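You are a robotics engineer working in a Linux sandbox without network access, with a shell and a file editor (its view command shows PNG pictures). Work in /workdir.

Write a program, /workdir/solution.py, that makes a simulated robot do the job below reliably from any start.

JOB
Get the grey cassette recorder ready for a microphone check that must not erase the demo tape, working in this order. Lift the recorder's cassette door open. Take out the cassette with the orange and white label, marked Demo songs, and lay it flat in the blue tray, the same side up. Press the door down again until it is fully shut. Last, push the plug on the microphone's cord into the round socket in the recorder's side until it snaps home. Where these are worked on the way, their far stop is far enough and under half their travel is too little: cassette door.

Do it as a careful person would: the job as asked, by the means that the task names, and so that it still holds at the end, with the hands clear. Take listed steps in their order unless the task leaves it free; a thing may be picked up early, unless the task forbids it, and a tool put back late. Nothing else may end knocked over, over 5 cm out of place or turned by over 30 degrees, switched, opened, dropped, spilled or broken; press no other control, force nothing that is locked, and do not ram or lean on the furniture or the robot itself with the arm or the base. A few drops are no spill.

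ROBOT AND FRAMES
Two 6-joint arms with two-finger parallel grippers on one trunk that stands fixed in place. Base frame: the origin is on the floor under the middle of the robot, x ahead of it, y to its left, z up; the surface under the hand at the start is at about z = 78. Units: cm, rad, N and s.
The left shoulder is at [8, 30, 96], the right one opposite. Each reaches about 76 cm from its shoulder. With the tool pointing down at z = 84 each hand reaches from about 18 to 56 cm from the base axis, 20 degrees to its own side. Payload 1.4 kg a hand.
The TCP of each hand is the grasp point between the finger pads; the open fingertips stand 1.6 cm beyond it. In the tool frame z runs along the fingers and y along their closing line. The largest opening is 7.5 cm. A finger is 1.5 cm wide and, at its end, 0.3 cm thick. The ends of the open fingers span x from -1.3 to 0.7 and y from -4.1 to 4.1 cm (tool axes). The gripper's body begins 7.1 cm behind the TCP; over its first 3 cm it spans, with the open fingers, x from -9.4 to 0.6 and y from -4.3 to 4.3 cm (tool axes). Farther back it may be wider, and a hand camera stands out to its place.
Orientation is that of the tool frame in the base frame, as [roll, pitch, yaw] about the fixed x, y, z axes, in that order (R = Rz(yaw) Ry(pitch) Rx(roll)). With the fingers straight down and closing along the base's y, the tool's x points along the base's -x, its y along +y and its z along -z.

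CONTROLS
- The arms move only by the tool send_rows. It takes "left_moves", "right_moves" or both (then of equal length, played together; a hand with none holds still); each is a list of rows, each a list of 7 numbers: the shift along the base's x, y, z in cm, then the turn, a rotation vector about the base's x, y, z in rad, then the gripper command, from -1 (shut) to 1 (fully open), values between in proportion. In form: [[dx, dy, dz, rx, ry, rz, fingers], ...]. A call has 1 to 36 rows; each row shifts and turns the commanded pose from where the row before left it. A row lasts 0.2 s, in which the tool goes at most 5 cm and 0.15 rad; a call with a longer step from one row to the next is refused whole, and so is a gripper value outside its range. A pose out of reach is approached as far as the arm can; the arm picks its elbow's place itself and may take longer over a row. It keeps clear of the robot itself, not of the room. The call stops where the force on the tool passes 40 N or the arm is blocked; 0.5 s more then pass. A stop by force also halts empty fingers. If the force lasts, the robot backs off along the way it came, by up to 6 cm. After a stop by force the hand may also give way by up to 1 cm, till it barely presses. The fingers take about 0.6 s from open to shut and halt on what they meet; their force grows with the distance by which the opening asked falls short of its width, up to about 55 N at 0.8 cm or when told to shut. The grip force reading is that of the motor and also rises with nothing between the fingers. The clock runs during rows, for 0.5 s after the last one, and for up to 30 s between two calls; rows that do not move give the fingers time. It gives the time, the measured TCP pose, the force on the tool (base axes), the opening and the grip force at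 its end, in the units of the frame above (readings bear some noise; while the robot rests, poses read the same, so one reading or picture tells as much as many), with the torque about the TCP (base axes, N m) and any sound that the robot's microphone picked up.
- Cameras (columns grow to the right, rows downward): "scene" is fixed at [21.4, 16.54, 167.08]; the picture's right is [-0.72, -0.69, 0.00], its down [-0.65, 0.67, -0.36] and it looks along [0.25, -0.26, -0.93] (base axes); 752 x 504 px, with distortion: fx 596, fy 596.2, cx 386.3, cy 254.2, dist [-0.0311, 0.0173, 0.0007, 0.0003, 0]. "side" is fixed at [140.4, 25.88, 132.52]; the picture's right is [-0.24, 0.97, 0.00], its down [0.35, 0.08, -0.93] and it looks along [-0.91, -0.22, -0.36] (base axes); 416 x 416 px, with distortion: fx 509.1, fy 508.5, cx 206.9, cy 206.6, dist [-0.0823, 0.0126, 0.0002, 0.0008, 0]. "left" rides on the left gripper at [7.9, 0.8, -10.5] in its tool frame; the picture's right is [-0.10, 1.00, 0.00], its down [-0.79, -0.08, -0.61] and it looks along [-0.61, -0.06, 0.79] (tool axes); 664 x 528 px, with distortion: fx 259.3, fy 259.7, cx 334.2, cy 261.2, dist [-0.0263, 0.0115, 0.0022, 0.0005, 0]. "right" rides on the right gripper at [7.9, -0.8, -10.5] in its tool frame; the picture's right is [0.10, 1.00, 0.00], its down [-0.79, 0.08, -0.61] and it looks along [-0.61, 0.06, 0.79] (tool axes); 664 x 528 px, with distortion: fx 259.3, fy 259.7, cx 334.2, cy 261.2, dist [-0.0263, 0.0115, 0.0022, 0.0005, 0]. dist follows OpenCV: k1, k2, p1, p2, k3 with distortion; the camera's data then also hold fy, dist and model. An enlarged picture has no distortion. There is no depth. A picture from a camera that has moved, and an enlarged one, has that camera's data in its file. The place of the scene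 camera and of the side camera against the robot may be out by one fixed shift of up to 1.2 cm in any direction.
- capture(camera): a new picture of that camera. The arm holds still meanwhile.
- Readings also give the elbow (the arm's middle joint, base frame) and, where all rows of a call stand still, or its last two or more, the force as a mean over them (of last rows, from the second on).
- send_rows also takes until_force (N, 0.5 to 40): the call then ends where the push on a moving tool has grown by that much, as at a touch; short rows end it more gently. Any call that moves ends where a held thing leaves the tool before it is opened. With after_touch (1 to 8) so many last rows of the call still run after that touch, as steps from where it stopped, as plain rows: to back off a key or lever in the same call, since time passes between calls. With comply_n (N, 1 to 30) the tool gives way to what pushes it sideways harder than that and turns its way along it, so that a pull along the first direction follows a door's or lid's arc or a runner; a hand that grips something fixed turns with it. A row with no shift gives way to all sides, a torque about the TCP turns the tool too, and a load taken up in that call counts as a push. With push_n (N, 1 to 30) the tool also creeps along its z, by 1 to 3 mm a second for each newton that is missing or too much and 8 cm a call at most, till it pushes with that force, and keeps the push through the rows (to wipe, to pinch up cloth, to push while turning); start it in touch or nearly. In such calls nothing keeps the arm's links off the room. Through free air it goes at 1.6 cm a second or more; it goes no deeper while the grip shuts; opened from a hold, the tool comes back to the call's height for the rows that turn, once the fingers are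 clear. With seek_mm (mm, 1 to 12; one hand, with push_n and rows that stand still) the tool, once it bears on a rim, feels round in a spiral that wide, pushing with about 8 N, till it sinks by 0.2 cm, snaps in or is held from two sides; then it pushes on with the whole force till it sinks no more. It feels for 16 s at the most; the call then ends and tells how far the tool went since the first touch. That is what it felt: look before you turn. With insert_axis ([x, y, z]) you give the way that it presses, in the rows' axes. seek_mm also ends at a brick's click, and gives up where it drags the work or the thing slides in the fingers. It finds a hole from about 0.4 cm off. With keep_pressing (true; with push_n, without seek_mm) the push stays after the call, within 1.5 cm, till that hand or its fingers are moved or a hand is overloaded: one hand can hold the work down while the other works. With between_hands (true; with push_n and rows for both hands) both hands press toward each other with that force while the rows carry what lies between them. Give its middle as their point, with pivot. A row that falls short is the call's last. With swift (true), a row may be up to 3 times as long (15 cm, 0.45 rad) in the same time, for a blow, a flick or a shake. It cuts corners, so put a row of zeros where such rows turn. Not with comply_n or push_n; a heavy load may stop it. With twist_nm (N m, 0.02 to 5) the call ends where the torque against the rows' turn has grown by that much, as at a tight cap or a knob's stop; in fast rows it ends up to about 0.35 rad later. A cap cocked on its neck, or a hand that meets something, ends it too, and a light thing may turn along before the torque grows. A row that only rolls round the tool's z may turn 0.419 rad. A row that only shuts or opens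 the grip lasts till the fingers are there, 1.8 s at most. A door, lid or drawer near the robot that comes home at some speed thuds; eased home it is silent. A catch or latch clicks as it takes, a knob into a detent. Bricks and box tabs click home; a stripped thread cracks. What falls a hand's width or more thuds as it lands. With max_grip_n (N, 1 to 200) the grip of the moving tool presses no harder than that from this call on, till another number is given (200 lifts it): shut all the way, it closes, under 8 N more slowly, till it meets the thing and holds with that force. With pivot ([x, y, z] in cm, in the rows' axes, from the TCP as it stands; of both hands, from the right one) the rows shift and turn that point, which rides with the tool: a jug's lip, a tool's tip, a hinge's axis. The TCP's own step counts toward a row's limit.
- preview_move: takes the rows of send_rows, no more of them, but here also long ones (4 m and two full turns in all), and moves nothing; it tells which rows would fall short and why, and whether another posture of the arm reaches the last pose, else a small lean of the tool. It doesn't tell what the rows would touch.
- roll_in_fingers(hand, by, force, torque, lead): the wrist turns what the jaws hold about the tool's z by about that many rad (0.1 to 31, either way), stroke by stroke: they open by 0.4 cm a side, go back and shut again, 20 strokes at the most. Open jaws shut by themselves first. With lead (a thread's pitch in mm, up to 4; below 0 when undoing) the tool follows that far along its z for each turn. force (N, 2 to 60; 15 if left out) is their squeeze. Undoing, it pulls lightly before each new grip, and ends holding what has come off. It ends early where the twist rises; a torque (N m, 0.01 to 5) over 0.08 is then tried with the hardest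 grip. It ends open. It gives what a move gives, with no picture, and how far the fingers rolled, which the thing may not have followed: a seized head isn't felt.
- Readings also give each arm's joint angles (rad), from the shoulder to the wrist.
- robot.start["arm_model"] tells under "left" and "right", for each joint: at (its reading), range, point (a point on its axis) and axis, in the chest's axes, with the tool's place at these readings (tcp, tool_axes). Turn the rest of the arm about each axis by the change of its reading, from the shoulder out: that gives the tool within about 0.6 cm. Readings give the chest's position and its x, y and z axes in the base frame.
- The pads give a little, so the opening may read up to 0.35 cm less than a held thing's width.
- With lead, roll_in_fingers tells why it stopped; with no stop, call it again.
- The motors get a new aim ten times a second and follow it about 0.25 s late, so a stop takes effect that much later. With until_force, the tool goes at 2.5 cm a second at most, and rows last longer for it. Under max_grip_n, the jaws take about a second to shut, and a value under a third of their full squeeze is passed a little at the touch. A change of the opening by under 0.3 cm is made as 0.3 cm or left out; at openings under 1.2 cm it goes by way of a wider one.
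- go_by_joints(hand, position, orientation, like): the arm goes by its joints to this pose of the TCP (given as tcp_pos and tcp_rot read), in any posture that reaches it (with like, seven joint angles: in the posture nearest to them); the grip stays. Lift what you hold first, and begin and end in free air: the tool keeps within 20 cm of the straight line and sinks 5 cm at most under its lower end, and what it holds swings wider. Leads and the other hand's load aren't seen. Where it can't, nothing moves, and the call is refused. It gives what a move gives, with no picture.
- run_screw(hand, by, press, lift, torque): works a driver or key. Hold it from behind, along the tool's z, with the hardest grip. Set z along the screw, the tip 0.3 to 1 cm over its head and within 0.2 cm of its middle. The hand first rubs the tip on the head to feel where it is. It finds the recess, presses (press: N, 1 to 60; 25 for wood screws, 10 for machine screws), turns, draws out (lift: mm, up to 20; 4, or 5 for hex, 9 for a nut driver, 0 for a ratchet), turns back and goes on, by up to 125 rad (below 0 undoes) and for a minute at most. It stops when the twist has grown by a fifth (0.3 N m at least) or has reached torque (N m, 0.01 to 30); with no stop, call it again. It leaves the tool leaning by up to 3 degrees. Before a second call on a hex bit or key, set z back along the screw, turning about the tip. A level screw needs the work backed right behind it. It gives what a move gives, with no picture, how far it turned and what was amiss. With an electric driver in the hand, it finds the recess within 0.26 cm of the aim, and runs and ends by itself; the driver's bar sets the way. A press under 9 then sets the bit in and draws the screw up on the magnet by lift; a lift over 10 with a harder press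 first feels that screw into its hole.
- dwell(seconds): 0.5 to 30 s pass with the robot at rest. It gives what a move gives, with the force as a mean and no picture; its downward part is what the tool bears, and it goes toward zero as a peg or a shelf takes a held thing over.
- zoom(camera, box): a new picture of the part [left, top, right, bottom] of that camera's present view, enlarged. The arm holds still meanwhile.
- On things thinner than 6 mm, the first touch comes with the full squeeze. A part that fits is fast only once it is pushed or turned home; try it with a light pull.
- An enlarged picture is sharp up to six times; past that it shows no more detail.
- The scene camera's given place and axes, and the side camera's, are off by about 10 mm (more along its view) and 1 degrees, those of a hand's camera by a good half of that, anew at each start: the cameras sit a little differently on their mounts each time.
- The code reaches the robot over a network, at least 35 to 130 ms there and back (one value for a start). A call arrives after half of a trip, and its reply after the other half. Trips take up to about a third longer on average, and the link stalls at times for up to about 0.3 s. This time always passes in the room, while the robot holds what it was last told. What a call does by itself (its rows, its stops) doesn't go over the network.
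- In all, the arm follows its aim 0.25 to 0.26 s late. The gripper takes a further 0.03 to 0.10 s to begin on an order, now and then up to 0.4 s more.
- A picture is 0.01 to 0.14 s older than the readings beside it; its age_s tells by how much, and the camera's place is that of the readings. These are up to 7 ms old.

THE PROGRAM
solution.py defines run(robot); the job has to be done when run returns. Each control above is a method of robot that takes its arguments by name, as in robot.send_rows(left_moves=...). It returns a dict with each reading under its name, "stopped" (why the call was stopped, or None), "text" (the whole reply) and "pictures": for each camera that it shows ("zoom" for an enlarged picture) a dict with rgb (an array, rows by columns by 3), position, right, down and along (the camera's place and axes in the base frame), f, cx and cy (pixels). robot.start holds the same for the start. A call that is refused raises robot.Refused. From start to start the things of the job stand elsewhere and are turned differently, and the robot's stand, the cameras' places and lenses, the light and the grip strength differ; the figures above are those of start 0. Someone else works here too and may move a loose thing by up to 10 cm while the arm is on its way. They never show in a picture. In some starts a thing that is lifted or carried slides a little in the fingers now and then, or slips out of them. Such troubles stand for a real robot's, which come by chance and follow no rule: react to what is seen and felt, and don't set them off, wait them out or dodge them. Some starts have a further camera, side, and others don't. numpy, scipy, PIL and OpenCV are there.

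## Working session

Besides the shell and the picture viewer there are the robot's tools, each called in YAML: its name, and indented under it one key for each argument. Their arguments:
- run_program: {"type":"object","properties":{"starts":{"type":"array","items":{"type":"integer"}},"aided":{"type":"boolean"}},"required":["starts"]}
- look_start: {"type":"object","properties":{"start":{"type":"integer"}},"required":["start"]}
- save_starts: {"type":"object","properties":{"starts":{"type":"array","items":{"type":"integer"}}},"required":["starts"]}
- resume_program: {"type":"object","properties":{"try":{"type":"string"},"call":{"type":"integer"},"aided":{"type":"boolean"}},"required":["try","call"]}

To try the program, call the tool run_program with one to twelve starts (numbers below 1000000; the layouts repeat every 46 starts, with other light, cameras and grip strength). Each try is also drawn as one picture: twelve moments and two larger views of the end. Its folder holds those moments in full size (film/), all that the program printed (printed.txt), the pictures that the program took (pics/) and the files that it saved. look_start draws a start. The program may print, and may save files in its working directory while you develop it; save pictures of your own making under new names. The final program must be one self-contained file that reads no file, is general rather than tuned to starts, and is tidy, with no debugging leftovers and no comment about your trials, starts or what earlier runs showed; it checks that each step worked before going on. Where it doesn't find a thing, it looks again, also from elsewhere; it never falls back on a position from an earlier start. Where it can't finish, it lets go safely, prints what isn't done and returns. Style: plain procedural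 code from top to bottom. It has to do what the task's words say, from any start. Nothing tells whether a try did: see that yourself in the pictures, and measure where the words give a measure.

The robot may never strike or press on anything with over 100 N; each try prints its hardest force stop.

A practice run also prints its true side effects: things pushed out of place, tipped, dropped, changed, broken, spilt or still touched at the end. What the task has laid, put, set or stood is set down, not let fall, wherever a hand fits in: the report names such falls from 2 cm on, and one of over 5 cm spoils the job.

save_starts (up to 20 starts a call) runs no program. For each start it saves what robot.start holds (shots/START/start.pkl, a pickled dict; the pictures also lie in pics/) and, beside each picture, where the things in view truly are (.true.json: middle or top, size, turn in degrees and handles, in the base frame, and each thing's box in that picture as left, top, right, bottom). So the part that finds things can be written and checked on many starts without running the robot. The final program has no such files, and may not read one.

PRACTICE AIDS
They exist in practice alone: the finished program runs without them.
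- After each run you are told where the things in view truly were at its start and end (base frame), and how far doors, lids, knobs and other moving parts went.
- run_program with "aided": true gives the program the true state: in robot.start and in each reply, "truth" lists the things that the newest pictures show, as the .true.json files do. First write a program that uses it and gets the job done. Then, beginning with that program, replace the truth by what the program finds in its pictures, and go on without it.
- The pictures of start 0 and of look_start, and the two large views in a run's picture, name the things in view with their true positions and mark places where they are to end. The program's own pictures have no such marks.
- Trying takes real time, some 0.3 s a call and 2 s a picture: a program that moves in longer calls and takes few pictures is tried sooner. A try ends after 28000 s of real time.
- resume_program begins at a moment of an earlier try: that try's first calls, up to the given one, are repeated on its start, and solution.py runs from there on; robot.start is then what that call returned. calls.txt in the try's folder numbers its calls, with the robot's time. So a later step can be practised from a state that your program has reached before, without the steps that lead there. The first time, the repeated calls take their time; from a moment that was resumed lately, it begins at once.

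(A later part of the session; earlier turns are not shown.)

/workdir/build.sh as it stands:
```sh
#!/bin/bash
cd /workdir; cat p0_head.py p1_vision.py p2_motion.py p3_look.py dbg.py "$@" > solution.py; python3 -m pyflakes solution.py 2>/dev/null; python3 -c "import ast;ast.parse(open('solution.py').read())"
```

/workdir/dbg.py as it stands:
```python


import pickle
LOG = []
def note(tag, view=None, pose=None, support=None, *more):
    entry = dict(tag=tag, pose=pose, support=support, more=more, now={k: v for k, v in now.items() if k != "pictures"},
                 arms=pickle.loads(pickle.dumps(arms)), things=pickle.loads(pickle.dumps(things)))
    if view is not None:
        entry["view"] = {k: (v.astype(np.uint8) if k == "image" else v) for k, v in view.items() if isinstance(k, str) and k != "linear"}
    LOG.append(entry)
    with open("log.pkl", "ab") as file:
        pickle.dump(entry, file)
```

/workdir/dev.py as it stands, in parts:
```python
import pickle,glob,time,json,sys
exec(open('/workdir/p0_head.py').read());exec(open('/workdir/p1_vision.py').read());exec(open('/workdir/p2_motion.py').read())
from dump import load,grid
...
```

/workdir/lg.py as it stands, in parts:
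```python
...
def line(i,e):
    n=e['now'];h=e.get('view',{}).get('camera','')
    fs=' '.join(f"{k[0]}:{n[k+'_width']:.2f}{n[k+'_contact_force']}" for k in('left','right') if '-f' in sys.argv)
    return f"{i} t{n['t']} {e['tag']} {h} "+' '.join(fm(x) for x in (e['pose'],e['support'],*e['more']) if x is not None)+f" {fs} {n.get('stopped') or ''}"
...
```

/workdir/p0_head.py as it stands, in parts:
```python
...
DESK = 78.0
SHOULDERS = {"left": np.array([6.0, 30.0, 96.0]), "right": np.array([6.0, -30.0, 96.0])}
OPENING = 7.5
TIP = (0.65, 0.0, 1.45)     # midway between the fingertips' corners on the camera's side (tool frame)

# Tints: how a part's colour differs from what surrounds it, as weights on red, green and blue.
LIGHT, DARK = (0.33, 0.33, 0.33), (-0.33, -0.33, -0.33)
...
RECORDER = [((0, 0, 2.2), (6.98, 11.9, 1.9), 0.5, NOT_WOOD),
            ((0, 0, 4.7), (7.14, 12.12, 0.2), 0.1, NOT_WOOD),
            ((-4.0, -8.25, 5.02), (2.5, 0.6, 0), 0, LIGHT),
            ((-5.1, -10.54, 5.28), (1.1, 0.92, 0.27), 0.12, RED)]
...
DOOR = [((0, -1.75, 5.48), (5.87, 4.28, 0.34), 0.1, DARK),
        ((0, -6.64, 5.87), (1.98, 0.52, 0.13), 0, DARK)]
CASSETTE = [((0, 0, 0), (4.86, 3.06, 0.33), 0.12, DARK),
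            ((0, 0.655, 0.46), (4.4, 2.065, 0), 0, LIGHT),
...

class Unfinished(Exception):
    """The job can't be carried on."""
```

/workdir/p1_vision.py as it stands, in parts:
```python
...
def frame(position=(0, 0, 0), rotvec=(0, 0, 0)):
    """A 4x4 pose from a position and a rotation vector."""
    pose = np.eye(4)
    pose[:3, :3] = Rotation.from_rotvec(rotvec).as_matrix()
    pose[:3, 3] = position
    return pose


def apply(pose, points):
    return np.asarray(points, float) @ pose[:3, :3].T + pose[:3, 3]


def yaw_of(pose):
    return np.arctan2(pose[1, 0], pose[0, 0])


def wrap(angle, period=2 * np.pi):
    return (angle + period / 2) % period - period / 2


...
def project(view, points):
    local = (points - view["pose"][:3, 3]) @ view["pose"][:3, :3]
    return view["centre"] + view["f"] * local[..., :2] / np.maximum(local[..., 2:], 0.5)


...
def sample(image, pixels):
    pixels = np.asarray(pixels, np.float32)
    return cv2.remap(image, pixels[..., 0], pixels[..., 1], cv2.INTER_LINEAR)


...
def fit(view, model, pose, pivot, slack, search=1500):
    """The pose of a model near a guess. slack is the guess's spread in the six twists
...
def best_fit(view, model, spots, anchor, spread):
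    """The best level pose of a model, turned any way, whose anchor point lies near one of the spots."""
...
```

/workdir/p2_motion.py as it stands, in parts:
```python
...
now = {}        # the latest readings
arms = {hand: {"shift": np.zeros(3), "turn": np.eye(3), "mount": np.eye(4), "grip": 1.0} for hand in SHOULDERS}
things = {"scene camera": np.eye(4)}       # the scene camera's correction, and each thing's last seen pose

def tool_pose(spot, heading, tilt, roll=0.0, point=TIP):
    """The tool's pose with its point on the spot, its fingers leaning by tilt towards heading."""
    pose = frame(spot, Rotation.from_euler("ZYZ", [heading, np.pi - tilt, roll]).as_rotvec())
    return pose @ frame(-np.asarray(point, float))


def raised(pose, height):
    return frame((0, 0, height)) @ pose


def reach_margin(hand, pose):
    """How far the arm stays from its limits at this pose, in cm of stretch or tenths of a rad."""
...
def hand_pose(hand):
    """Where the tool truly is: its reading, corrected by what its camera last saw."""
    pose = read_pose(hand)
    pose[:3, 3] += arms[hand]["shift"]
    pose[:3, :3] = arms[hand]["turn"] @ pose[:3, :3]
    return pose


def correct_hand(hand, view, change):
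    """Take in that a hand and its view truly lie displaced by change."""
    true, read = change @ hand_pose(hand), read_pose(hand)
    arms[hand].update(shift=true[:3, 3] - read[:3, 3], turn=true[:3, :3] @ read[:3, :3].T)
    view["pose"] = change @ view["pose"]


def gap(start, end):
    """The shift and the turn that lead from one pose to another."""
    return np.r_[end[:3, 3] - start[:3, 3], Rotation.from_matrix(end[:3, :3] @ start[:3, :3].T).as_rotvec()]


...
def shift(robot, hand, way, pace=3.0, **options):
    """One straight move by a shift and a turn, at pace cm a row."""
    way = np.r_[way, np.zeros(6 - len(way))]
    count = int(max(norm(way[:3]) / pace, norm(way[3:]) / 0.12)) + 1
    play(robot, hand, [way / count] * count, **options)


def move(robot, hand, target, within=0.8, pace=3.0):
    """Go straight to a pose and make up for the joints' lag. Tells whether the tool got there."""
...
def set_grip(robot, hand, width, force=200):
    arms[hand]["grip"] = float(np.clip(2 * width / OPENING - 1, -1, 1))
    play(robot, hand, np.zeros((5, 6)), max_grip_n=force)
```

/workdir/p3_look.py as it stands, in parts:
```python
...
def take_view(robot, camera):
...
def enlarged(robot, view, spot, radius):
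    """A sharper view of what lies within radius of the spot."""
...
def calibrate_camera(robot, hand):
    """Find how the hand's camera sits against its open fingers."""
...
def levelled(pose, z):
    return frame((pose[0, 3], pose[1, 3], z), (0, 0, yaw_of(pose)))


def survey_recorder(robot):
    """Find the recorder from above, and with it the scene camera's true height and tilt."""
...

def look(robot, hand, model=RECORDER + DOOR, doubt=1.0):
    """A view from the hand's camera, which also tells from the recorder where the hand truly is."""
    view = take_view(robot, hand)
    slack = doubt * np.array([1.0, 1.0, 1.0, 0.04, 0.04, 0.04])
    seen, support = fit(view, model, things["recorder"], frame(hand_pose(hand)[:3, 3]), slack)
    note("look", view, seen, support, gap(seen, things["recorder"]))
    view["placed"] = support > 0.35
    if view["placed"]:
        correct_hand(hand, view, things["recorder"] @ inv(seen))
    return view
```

View /workdir/v/d.png

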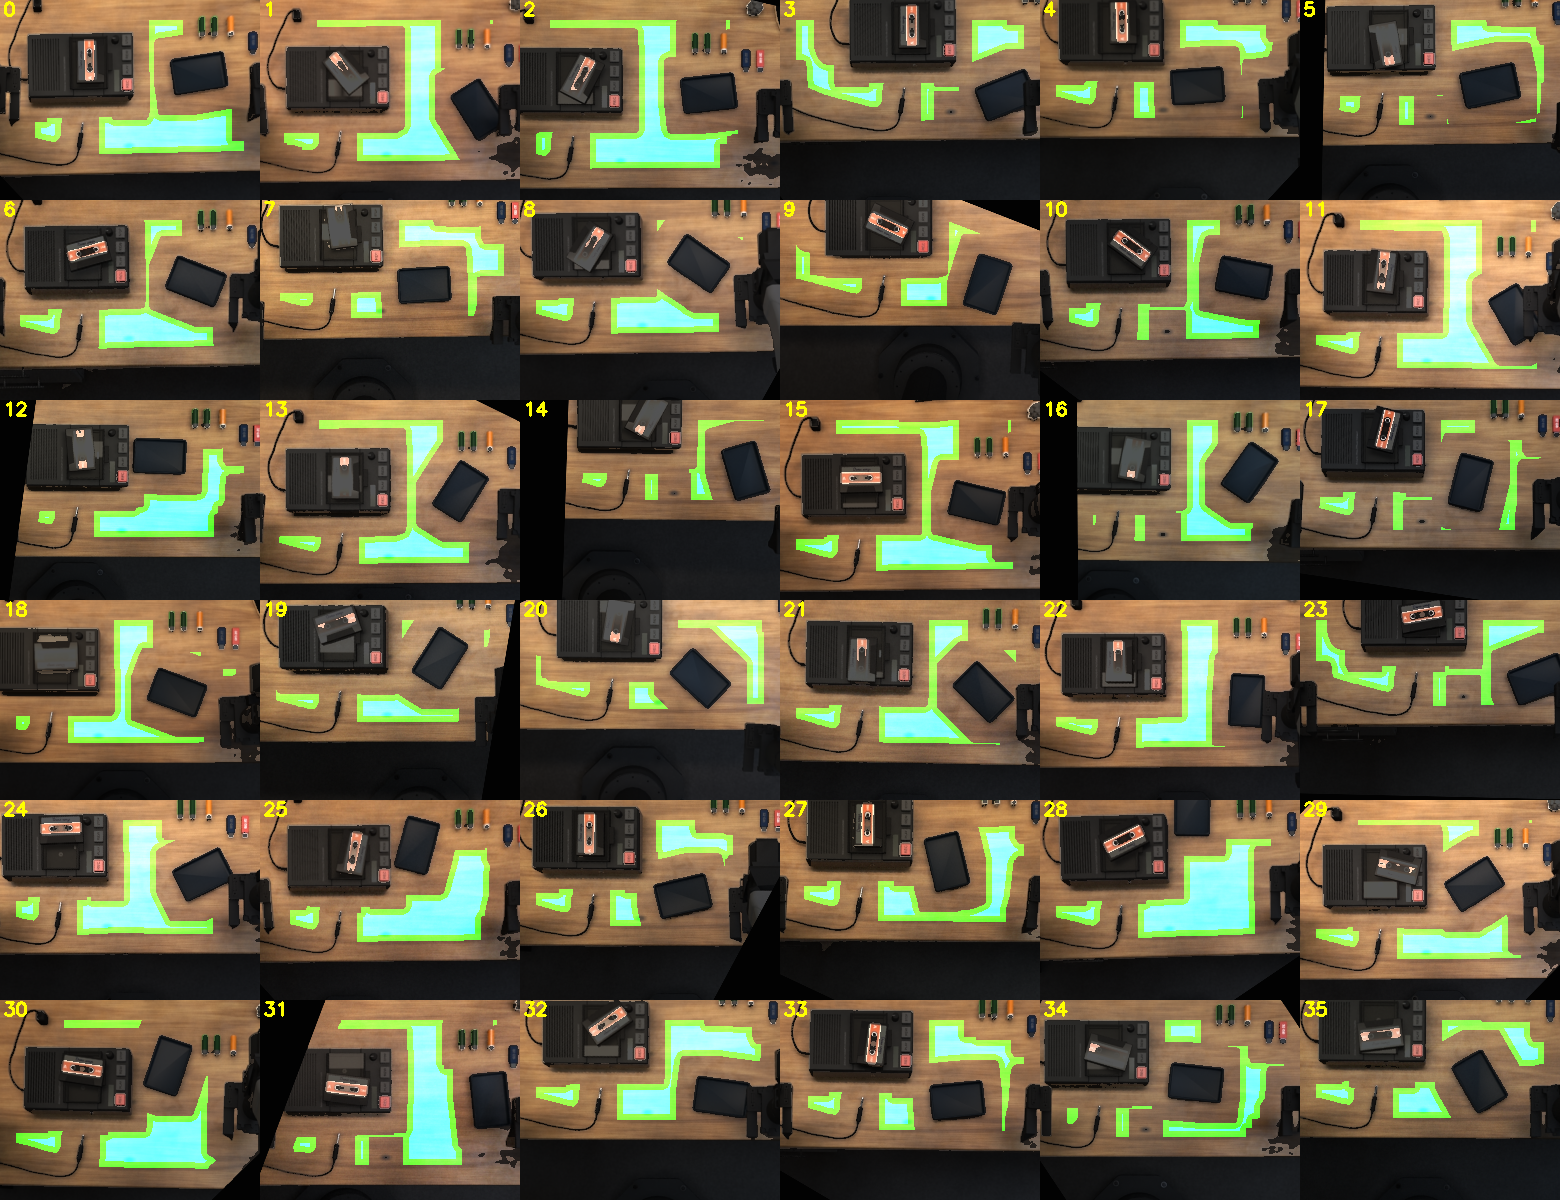

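```bash
cd /workdir && cat >> p3_look.py <<'EOF'


def track(robot, hand, name, model, doubt):
    """Follow a thing with the hand's camera near where it was last seen; tells whether it is still there."""
    view = look(robot, hand, doubt) if name != "tray" else take_view(robot, hand)
    loose = 0.15 if view.get("placed") else 1.0
    slack = doubt * np.array([1.0, 1.0, loose, 0.04 * loose, 0.04 * loose, 0.06])
    seen, support = fit(view, model, things[name], things[name], slack)
    note(name, view, seen, support, gap(things[name], seen))
    if support < SURE[name]:
        return False
    things[name] = levelled(seen, things[name][2, 3])
    correct_hand(hand, view, things[name] @ inv(seen))
    return True


def free_spots(view):
    """Places on the bare desk that take the cassette and the fingers, each with its room to spare."""
    grid = np.stack(np.meshgrid(np.arange(25, 75, 0.25), np.arange(-35, 35, 0.25), DESK, indexing="ij"), -1)[:, :, 0]
    image = sample(view["image"], project(view, grid)) + 8
    grey = image.mean(2)
    warmth = cv2.GaussianBlur((image[..., 0] - image[..., 2]) / grey, (0, 0), 1)
    wood = warmth > 0.45 * np.median(warmth[warmth > 0.25])
    wood &= grey > 0.45 * cv2.morphologyEx(grey, cv2.MORPH_CLOSE, np.ones((9, 9)))
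    fits = cv2.erode(wood.astype(np.uint8), np.ones((41, 33)), borderValue=0)
    room = cv2.distanceTransform(fits, cv2.DIST_L2, 3)[::2, ::2] / 4
    return grid[::2, ::2][room > 0], room[room > 0]
EOF
python3 - <<'EOF'
s=open('/workdir/p3_look.py').read()
s=s.replace('def look(robot, hand, model=RECORDER + DOOR, doubt=1.0):','def look(robot, hand, doubt=1.0):')
s=s.replace('''    seen, support = fit(view, model, things["recorder"]''','''    model = RECORDER + DOOR * things["door shut"]
    seen, support = fit(view, model, things["recorder"]''')
open('/workdir/p3_look.py','w').write(s)
s=open('/workdir/p2_motion.py').read()
s=s.replace('things = {"scene camera": np.eye(4)} ','things = {"scene camera": np.eye(4), "door shut": True} ')
open('/workdir/p2_motion.py','w').write(s)
s=open('/workdir/p0_head.py').read()
s=s.replace('''

class Unfinished''','''
# The share of a thing's outline that a picture must show for the thing to count as seen.
SURE = {"cassette": 0.5, "tray": 0.45, "plug": 0.5}


class Unfinished''')
open('/workdir/p0_head.py','w').write(s)
EOF
cat > p4_job.py <<'EOF'


# ---------------------------------------------------------------- the cassette

def level_way(heading):
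    return np.array([np.cos(heading), np.sin(heading), 0])


def margin(hand, pose):
    """The arm's reach margin at a true pose; none if the hand's camera would touch anything there."""
    x, y, z = apply(inv(things["recorder"]) @ pose, CAMERA)
    if z < 2.2 + (6.2 if abs(x) < 10.7 and -15.7 < y < 19.7 else 1.4):
        return -np.inf
    read = pose.copy()
    read[:3, 3] -= arms[hand]["shift"]
    read[:3, :3] = arms[hand]["turn"].T @ pose[:3, :3]
    return min(reach_margin(hand, read), reach_margin(hand, raised(read, 6)))


def hold_pose(cassette, heading, tilt, back):
    """The tool's pose to hold a level cassette by its long sides, back from its middle."""
    heading = yaw_of(cassette) + np.pi * round(wrap(heading - yaw_of(cassette)) / np.pi)
    return tool_pose(cassette[:3, 3] - back * level_way(heading) - [0, 0, 0.33], heading, tilt)


def hold_cost(hand, cassette, tilt, back):
    """How awkward it is to hold the cassette so, by its better end, and the heading for that."""
    results = []
    for heading in (yaw_of(cassette), yaw_of(cassette) + np.pi):
        pose = hold_pose(cassette, heading, tilt, back)
        knob = apply(inv(pose) @ things["recorder"], KNOB)
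        spare = margin(hand, pose) if abs(abs(knob[1]) - 3.7) > 1.5 or np.hypot(knob[0], knob[2] - 1) > 2.2 else -1
        results.append((tilt + 0.05 * back + 0.15 * max(4 - spare, 0) if spare > 1 else np.inf, heading))
    return min(results)


def plan_transfer(hands, source, target):
    """The easiest way to move the cassette between two poses, or None. The tool may lean less
    at the target than at the source, as the cassette pivots in the fingers when it is set down."""
    best, least = None, np.inf
    for hand in hands:
        for back in (2.0, 3.3):
            for tilt in radians(np.arange(15, 66, 5)):
                cost, heading = hold_cost(hand, source, tilt, back)
                if cost < least:
                    low_tilt = min(tilt, radians(42))
                    more, low_heading = hold_cost(hand, target, low_tilt, back)
                    if cost + more < least:
                        least = cost + more
                        best = hand, (heading, tilt, back), (low_heading, low_tilt, back)
    return best


def travel(robot, hand, target, height):
    """Go to a pose by way of the given height."""
    here = hand_pose(hand)
    lift = lambda pose: raised(pose, max(height - apply(pose, TIP)[2], 0))
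    if norm(gap(here, target)[:2]) > 3:
        move(robot, hand, lift(here), 1.2)
        move(robot, hand, lift(target), 2.0)
    return move(robot, hand, target, 0.6)


def lower(robot, hand, target, heights):
    """Go down to a pose in stages, so that the tool keeps its line."""
    for height in heights:
        move(robot, hand, raised(target, height), 0.12 + height / 10, pace=1.0)
    return gap(hand_pose(hand), target)


def grasp_cassette(robot, hand, hold):
    """Close the fingers on the cassette. Returns its pose in the tool frame, or None."""
    set_grip(robot, hand, OPENING)
    travel(robot, hand, raised(hold_pose(things["cassette"], *hold), 6), DESK + 13)
    for height, doubt in ((3, 1.0), (1.6, 0.4)):
        if not track(robot, hand, "cassette", CASSETTE, doubt) or margin(hand, hold_pose(things["cassette"], *hold)) < 0.2:
            return None
        move(robot, hand, raised(hold_pose(things["cassette"], *hold), height), 0.3)
    rest = lower(robot, hand, hold_pose(things["cassette"], *hold), (1.0, 0.4, 0))
    note("down", None, None, None, rest)
    if rest[2] < -0.35:
        return None
    set_grip(robot, hand, 0, 25)
    if not 5.9 < now[hand + "_width"] < 6.7:
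        return None
    held = inv(hand_pose(hand)) @ things["cassette"]
    held[1, 3] = 0
    return held


def set_cassette_down(robot, hand, hold, target):
    pose = hold_pose(target, *hold)
    rest = lower(robot, hand, pose, (3, 1.5, 0.6, 0))
    note("set", None, None, None, rest)
    shift(robot, hand, (0, 0, -0.4))
    note("set", None, None, None, gap(hand_pose(hand), pose))
    set_grip(robot, hand, 6.9)
    move(robot, hand, raised(hand_pose(hand), 6), pace=1.0)
    things["cassette"] = target


def parking_place(robot):
    spots, room = free_spots(take_view(robot, "scene"))
    worth = np.minimum(room, 2.5) - 0.1 * norm(spots - things["recorder"][:3, 3] + [12, 6, 0], axis=1)
    for spot in spots[np.argsort(-worth)]:
        place = frame(spot + [0, 0, 0.45])
        if all(hold_cost(hand, place, radians(42), 2.0)[0] < np.inf for hand in arms):
            return place
    raise Unfinished("there is no free place on the desk for the cassette")


def go_home(robot, hand):
    travel(robot, hand, tool_pose((38, SHOULDERS[hand][1], DESK + 14), 0, radians(15)), DESK + 13)


# ---------------------------------------------------------------- the door

def door_pose(angle):
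    """The pose of the door's model when it stands open by angle."""
    return things["recorder"] @ frame(HINGE, (-angle, 0, 0)) @ frame(-np.array(HINGE))


def lever_pose(angle, spot):
    """The right hand, rolled so that its lower finger lies flat, with that finger's corner at a spot of the door."""
    tilt = np.interp(angle, radians([8, 45]), radians([56, 75]))
    return tool_pose(apply(door_pose(angle), spot), yaw_of(things["recorder"]) + radians(26), tilt, np.pi / 2,
                     np.add(TIP, (0, -1.5, 0)))


def open_door(robot):
    set_grip(robot, "right", 3.0)
    ready = lever_pose(0, (-3.2, -7.3, 5.3))
    travel(robot, "right", raised(ready, 5), DESK + 13)
    for height, doubt in ((2, 1.0), (1.2, 0.4)):
        look(robot, "right", doubt)
        move(robot, "right", raised(ready, height), 0.3)
    rest = lower(robot, "right", ready, (0.5, 0))
    note("down", take_view(robot, "right"), None, None, rest)
    for spot in ((-2.4, -6.9, 5.3), (-1.7, -6.6, 5.3), (-1.3, -6.5, 5.4)):
        move(robot, "right", lever_pose(0, spot), 0.15, pace=0.5)
        note("in", None, None, None, gap(hand_pose("right"), lever_pose(0, spot)))
    snap(robot,'side',apply(things["recorder"],(0,-6,6)),7,'side')
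    things["door shut"] = False
    for angle in radians([5, 10, 17, 25, 35, 45, 55, 65, 75, 85, 93, 99]):
        spot = (-1.0, -6.55, 5.55)
        move(robot, "right", lever_pose(angle, spot), 0.25, pace=1.0)
        note("arc", take_view(robot, "right") if round(np.degrees(angle)) in (10,35,65,99) else None, None, np.degrees(angle), gap(hand_pose("right"), lever_pose(angle, spot)))
    snap(robot,'side',apply(things["recorder"],(0,0,10)),12,'side')
    shift(robot, "right", (-3, -4, 0))
EOF
python3 - <<'EOF'
s=open('/workdir/p0_head.py').read()
s=s.replace('''(tool frame)
''','''(tool frame)
CAMERA = (8.7, 0.0, -12.7)  # the middle of the hand camera's housing (tool frame)
''',1)
s=s.replace('''CASSETTE = [''','''HINGE, KNOB = (0, 2.4, 5.6), (5.2, -8.0, 6.2)
CASSETTE = [''',1)
open('/workdir/p0_head.py','w').write(s)
EOF
cat >> dbg.py <<'EOF'


def snap(robot, cam, spot, r, tag):
    if cam in robot.start["pictures"]:
        note(tag, enlarged(robot, take_view(robot, cam), np.array(spot, float), r))
EOF
sed -i 's/p3_look.py dbg.py/p3_look.py p4_job.py dbg.py/' build.sh
cat > e4.py <<'EOF'

def run(robot):
    now.update(robot.start)
    for h in arms: calibrate_camera(robot,h)
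    survey_recorder(robot)
    rec=things['recorder'];h='left'
    park=parking_place(robot);note('park',None,park)
    c=apply(rec,(0,-2,6.45))
    move(robot,h,tool_pose(c+[-8,5,9],-.4,radians(35)))
    v=look(robot,h)
    C,q=best_fit(v,CASSETTE,[c],np.zeros(3),1.8);note('cassette',v,C,q)
    things['cassette']=levelled(C,84.45)
    h,a,b=plan_transfer(arms,things['cassette'],park);note('plan',None,None,None,h,np.array(a),np.array(b))
    if h!='left': go_home(robot,'left')
    held=grasp_cassette(robot,h,a)
    travel(robot,h,raised(hold_pose(park,*b),5),DESK+10)
    look(robot,h)
    set_cassette_down(robot,h,b,park)
    track(robot,h,'cassette',CASSETTE,.5)
    if h=='left': go_home(robot,'left')
    open_door(robot)
    snap(robot,'scene',c,16,'scene')
    note('end',take_view(robot,'right'))
EOF
./build.sh e4.py
```

```text
(no output)
```

run_program:
  starts: [0]

```text
start 0: the program ran to its end; ended at 110 s after 123 calls; force stops 0; side effects: none; picture: runs/007_start0/film.png
truly, at the start (base frame, cm): cassette door middle [54.0, 7.6, 83.8], turned to -0.0 degrees (shut 0.0, open 100.0); cassette tape middle [54.0, 8.0, 84.5], turned 0.0 degrees; blue battery tray middle [52.9, -19.1, 78.7], turned 98.0 degrees; microphone plug middle [37.2, 10.1, 78.6], turned -100.0 degrees; recorder microphone socket middle [46.5, 7.0, 80.4], turned -90.0 degrees; microphone cord middle [35.6, 29.4, 79.0]; recorder mains cord middle [60.9, 24.1, 81.5]; usb stick middle [60.6, -32.5, 78.4], turned 90.0 degrees; usb stick middle [60.6, -36.0, 78.4], turned 90.0 degrees; cassette recorder middle [54.0, 10.0, 80.5], turned 0.0 degrees; rechargeable battery middle [64.0, -27.0, 78.7], turned -180.0 degrees; tempo weight middle [60.4,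 46.7, 92.2], slid to 4.0 (shut 0.0, open 8.5); rechargeable battery middle [64.0, -23.0, 78.7], turned -180.0 degrees; metronome catch middle [58.4, 48.4, 81.5], slid to 1.59 (shut 0.0, open 1.6); microphone middle [48.6, 52.8, 79.9], turned 145.0 degrees; rechargeable battery middle [64.0, -20.0, 78.7], turned -180.0 degrees
truly, at the end (base frame, cm): cassette door middle [54.1, 13.3, 88.3], turned to 97.5 degrees (shut 0.0, open 100.0); cassette tape middle [39.6, 2.8, 78.4], turned -2.0 degrees; blue battery tray middle [52.9, -19.1, 78.7], turned 98.0 degrees; microphone plug middle [37.2, 10.1, 78.6], turned -100.0 degrees; recorder microphone socket middle [46.6, 7.0, 80.4], turned -90.0 degrees; cassette recorder middle [54.1, 10.0, 80.5], turned 0.0 degrees; recorder record button middle [49.0, -0.6, 83.2], slid to -0.0 (shut 0.0, open 0.3); recorder play button middle [52.4, -0.6, 83.2], slid to -0.0 (shut 0.0, open 0.3); recorder rewind button middle [55.8, -0.6, 83.2], slid to -0.0 (shut 0.0, open 0.3); microphone cord middle [35.6, 29.4, 79.0]; recorder volume knob middle [59.3, 2.1, 83.7], turned to 135.0 degrees (shut 0.0, open 270.0); recorder stop button middle [59.2, -0.5, 83.2], slid to -0.0 (shut 0.0, open 0.3); recorder mains cord middle [61.0, 24.2, 81.5]; recorder mains plug middle [70.0, 20.0, 79.4], turned -180.0 degrees; microphone middle [48.6, 52.8, 79.9], turned 145.0 degrees; metronome catch middle [58.4, 48.4, 81.5], slid to 1.59 (shut 0.0, open 1.6)
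truly, parts that move: cassette door turns from 0 (shut) to 100 (open) degrees: -0 at the start, -0 to 97.9 on the way, 97.5 at the end; tempo weight slides from 0 (shut) to 85 (open) mm: 40 at the start, 40 to 40 on the way, 40 at the end; metronome catch slides from 0 (shut) to 16 (open) mm: 15.9 at the start, 15.9 to 15.9 on the way, 15.9 at the end; recorder record button slides from 0 (shut) to 3 (open) mm: -0 at the start, -0 to -0 on the way, -0 at the end; recorder play button slides from 0 (shut) to 3 (open) mm: -0 at the start, -0 to 0.1 on the way, -0 at the end; recorder volume knob turns from 0 (shut) to 270 (open) degrees: 135 at the start, 135 to 135 on the way, 135 at the end; recorder rewind button slides from 0 (shut) to 3 (open) mm: -0 at the start, -0 to -0 on the way, -0 at the end; recorder stop button slides from 0 (shut) to 3 (open) mm: -0 at the start, -0 to -0 on the way, -0 at the end
```

```bash
cd /workdir && python3 lg.py 007 3: -f | sed 's/l:7.51\[[^]]*\]//'; grep -v '^$' runs/007_start0/calls.txt | awk 'NR>60 && NR<100' | cut -c1-100 | head -5
```

```text
3 t2.2 park  [42.    2.5  78.45] y0.0  r:7.51[-0.5, -0.1, 0.7] 
4 t9.5 look left [53.55  9.86 77.89] y2.5 0.60 [2.51 0.27 0.11] [ 1.6 -2.  -1.5]  r:7.51[-0.1, -0.3, 0.2] 
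5 t9.5 cassette left [56.05  8.16 84.51] y0.9 0.83  r:7.51[-0.1, -0.3, 0.2] 
6 t9.5 plan  left [0.02 0.44 2.  ] [0.   0.44 2.  ]  r:7.51[-0.1, -0.3, 0.2] 
7 t15.9 look left [56.12 10.02 78.13] y1.3 0.65 [-0.06  0.11 -0.13] [-0.3  0.8 -0.3]  r:7.51[-0.3, -0.5, -0.5] 
8 t15.9 cassette left [56.07  8.12 84.48] y0.9 0.86 [ 0.02 -0.03  0.03] [-0.   0.1  0. ]  r:7.51[-0.3, -0.5, -0.5] 
9 t20.3 look left [56.13 10.27 77.96] y1.1 0.62 [-0.07 -0.14  0.04] [-0.2  0.1 -0.1]  r:7.51[-0.6, -0.8, -0.5] 
10 t20.3 cassette left [56.09  8.14 84.46] y1.0 0.86 [0.02 0.01 0.01] [0. 0. 0.]  r:7.51[-0.6, -0.8, -0.5] 
11 t27.2 down  [-0.    0.03 -0.02] [-0.2 -0.   0. ]  r:7.51[-0.4, -0.3, -0.3] 
12 t34.2 look left [55.82 10.37 77.99] y1.0 0.46 [ 0.24 -0.23  0.01] [-0.1 -0.1  0. ] l:6.28[0.5, 0.6, 2.2] r:7.51[0.8, -0.5, -0.2] 
13 t38.6 set  [-0.06  0.05 -0.06] [ 0.1 -0.1 -0. ] l:6.28[-0.3, 0.2, 2.2] r:7.51[-0.8, 0.6, -1.6] 
14 t39.4 set  [-0.07  0.05 -0.04] [ 0.1 -0.1 -0. ] l:6.28[-0.6, 0.6, 4.9] r:7.51[0.3, -0.4, 0.2] 
15 t44.2 look left [56.07 10.13 78.05] y1.2 0.56 [-0.    0.01 -0.05] [-0.   0.1 -0.1] l:6.88[-2.0, 2.6, -1.4] r:7.51[0.2, 0.5, 0.0] 
16 t44.2 cassette left [41.93  2.69 78.47] y-1.4 0.77 [-0.07  0.19  0.02] [-0.   0.  -1.4] l:6.88[-2.0, 2.6, -1.4] r:7.51[0.2, 0.5, 0.0] 
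17 t57.6 look right [54.07 10.4  79.03] y-1.4 0.52 [ 1.99 -0.27 -1.03] [-3.5 -0.   2.4] l:6.88[1.5, 0.5, 1.5] r:3.02[-2.1, -1.2, 0.6] 
18 t59.6 look right [56.12 10.15 77.92] y1.0 0.49 [-0.05 -0.02  0.08] [-0.3 -0.2  0. ] l:6.88[2.4, -0.1, 1.4] r:3.02[2.0, -0.1, 2.0] 
19 t68.5 down right [-0.12 -0.01 -0.14] [-0.4  0.7  0. ] l:6.88[0.4, -0.4, 1.0] r:3.02[-0.8, -0.3, 1.5] 
20 t75.5 in  [-0.11 -0.11 -0.11] [-0.6  0.7 -0.3] l:6.88[1.1, -1.1, 1.2] r:3.02[0.0, 0.3, 3.5] 
21 t77.3 in  [-0.1   0.07 -0.05] [0.  0.2 0.1] l:6.88[1.9, -0.4, 1.1] r:3.02[-6.2, -3.8, 3.7] 
22 t79.0 in  [-0.08  0.05  0.04] [0.2 0.1 0.3] l:6.88[1.9, -0.8, 0.1] r:3.02[-3.2, -0.5, 3.7] 
23 t79.0 side side  l:6.88[1.9, -0.8, 0.1] r:3.02[-3.2, -0.5, 3.7] 
24 t85.8 arc  5.00 [ 0.09 -0.02  0.14] [ 0.9 -1.2 -0.3] l:6.88[0.6, -1.3, 1.7] r:3.04[-1.0, -0.7, -0.3] 
25 t90.3 arc right 10.00 [0.09 0.07 0.13] [-0.4  0.6  0.1] l:6.88[1.0, -1.7, 0.0] r:3.02[1.6, 0.7, 0.3] 
26 t92.3 arc  17.00 [0.05 0.05 0.07] [ 0.3 -0.4  0.3] l:6.88[1.0, -0.8, 1.1] r:3.02[1.6, -0.4, -2.1] 
27 t93.4 arc  25.00 [-0.13  0.16 -0.06] [-0.  -0.6  0. ] l:6.88[0.7, -0.9, 1.1] r:3.04[3.6, 1.9, -0.9] 
28 t96.1 arc right 35.00 [ 0.03 -0.09 -0.16] [-0.6  1.  -0.5] l:6.88[0.5, -0.1, 0.4] r:3.02[-0.4, -0.4, 3.5] 
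29 t99.6 arc  45.00 [0.02 0.04 0.2 ] [ 0.2 -0.3  0.2] l:6.88[1.1, -0.1, 0.5] r:3.04[-0.5, -1.7, 0.7] 
30 t100.6 arc  55.00 [-0.07  0.12  0.11] [-0.3  0.6  0. ] l:6.88[0.5, -0.5, 0.8] r:3.02[-2.5, -3.2, -1.6] 
31 t101.6 arc right 65.00 [-0.02 -0.08 -0.14] [0.1 0.4 0.2] l:6.88[-0.6, 0.2, 0.5] r:3.02[-0.4, -0.8, -4.5] 
32 t105.1 arc  75.00 [-0.07 -0.06 -0.14] [-0.4  0.1 -0.3] l:6.88[1.0, -0.2, 0.5] r:3.02[1.3, 0.7, 2.3] 
33 t106.9 arc  85.00 [-0.03 -0.05 -0.11] [-0.3  0.5  0.2] l:6.88[0.2, -0.2, 0.9] r:3.02[-1.4, -2.9, 1.6] 
34 t107.9 arc  93.00 [-0.05 -0.03 -0.09] [0.1 0.3 0.1] l:6.88[1.8, -0.3, 1.0] r:3.02[-7.9, -5.6, 2.7] 
35 t108.7 arc right 99.00 [-0.05  0.03 -0.18] [-0.4  0.3 -0.2] l:6.88[0.4, -0.6, 0.3] r:3.02[-1.2, -2.2, 1.7] 
36 t108.7 side side  l:6.88[0.4, -0.6, 0.3] r:3.02[-1.2, -2.2, 1.7] 
37 t110.0 scene scene  l:6.88[0.5, -0.2, 0.1] r:3.02[3.3, 4.3, -2.7] 
38 t110.0 end right  l:6.88[0.5, -0.2, 0.1] r:3.02[3.3, 4.3, -2.7] 
61 65.3 s send_rows
62 66.1 s send_rows
63 66.9 s send_rows
64 67.7 s send_rows
65 68.5 s send_rows
```

```bash
cd /workdir && python3 lg.py 007 19 23 28 35 37 38 -n
```

```text
(no output)
```

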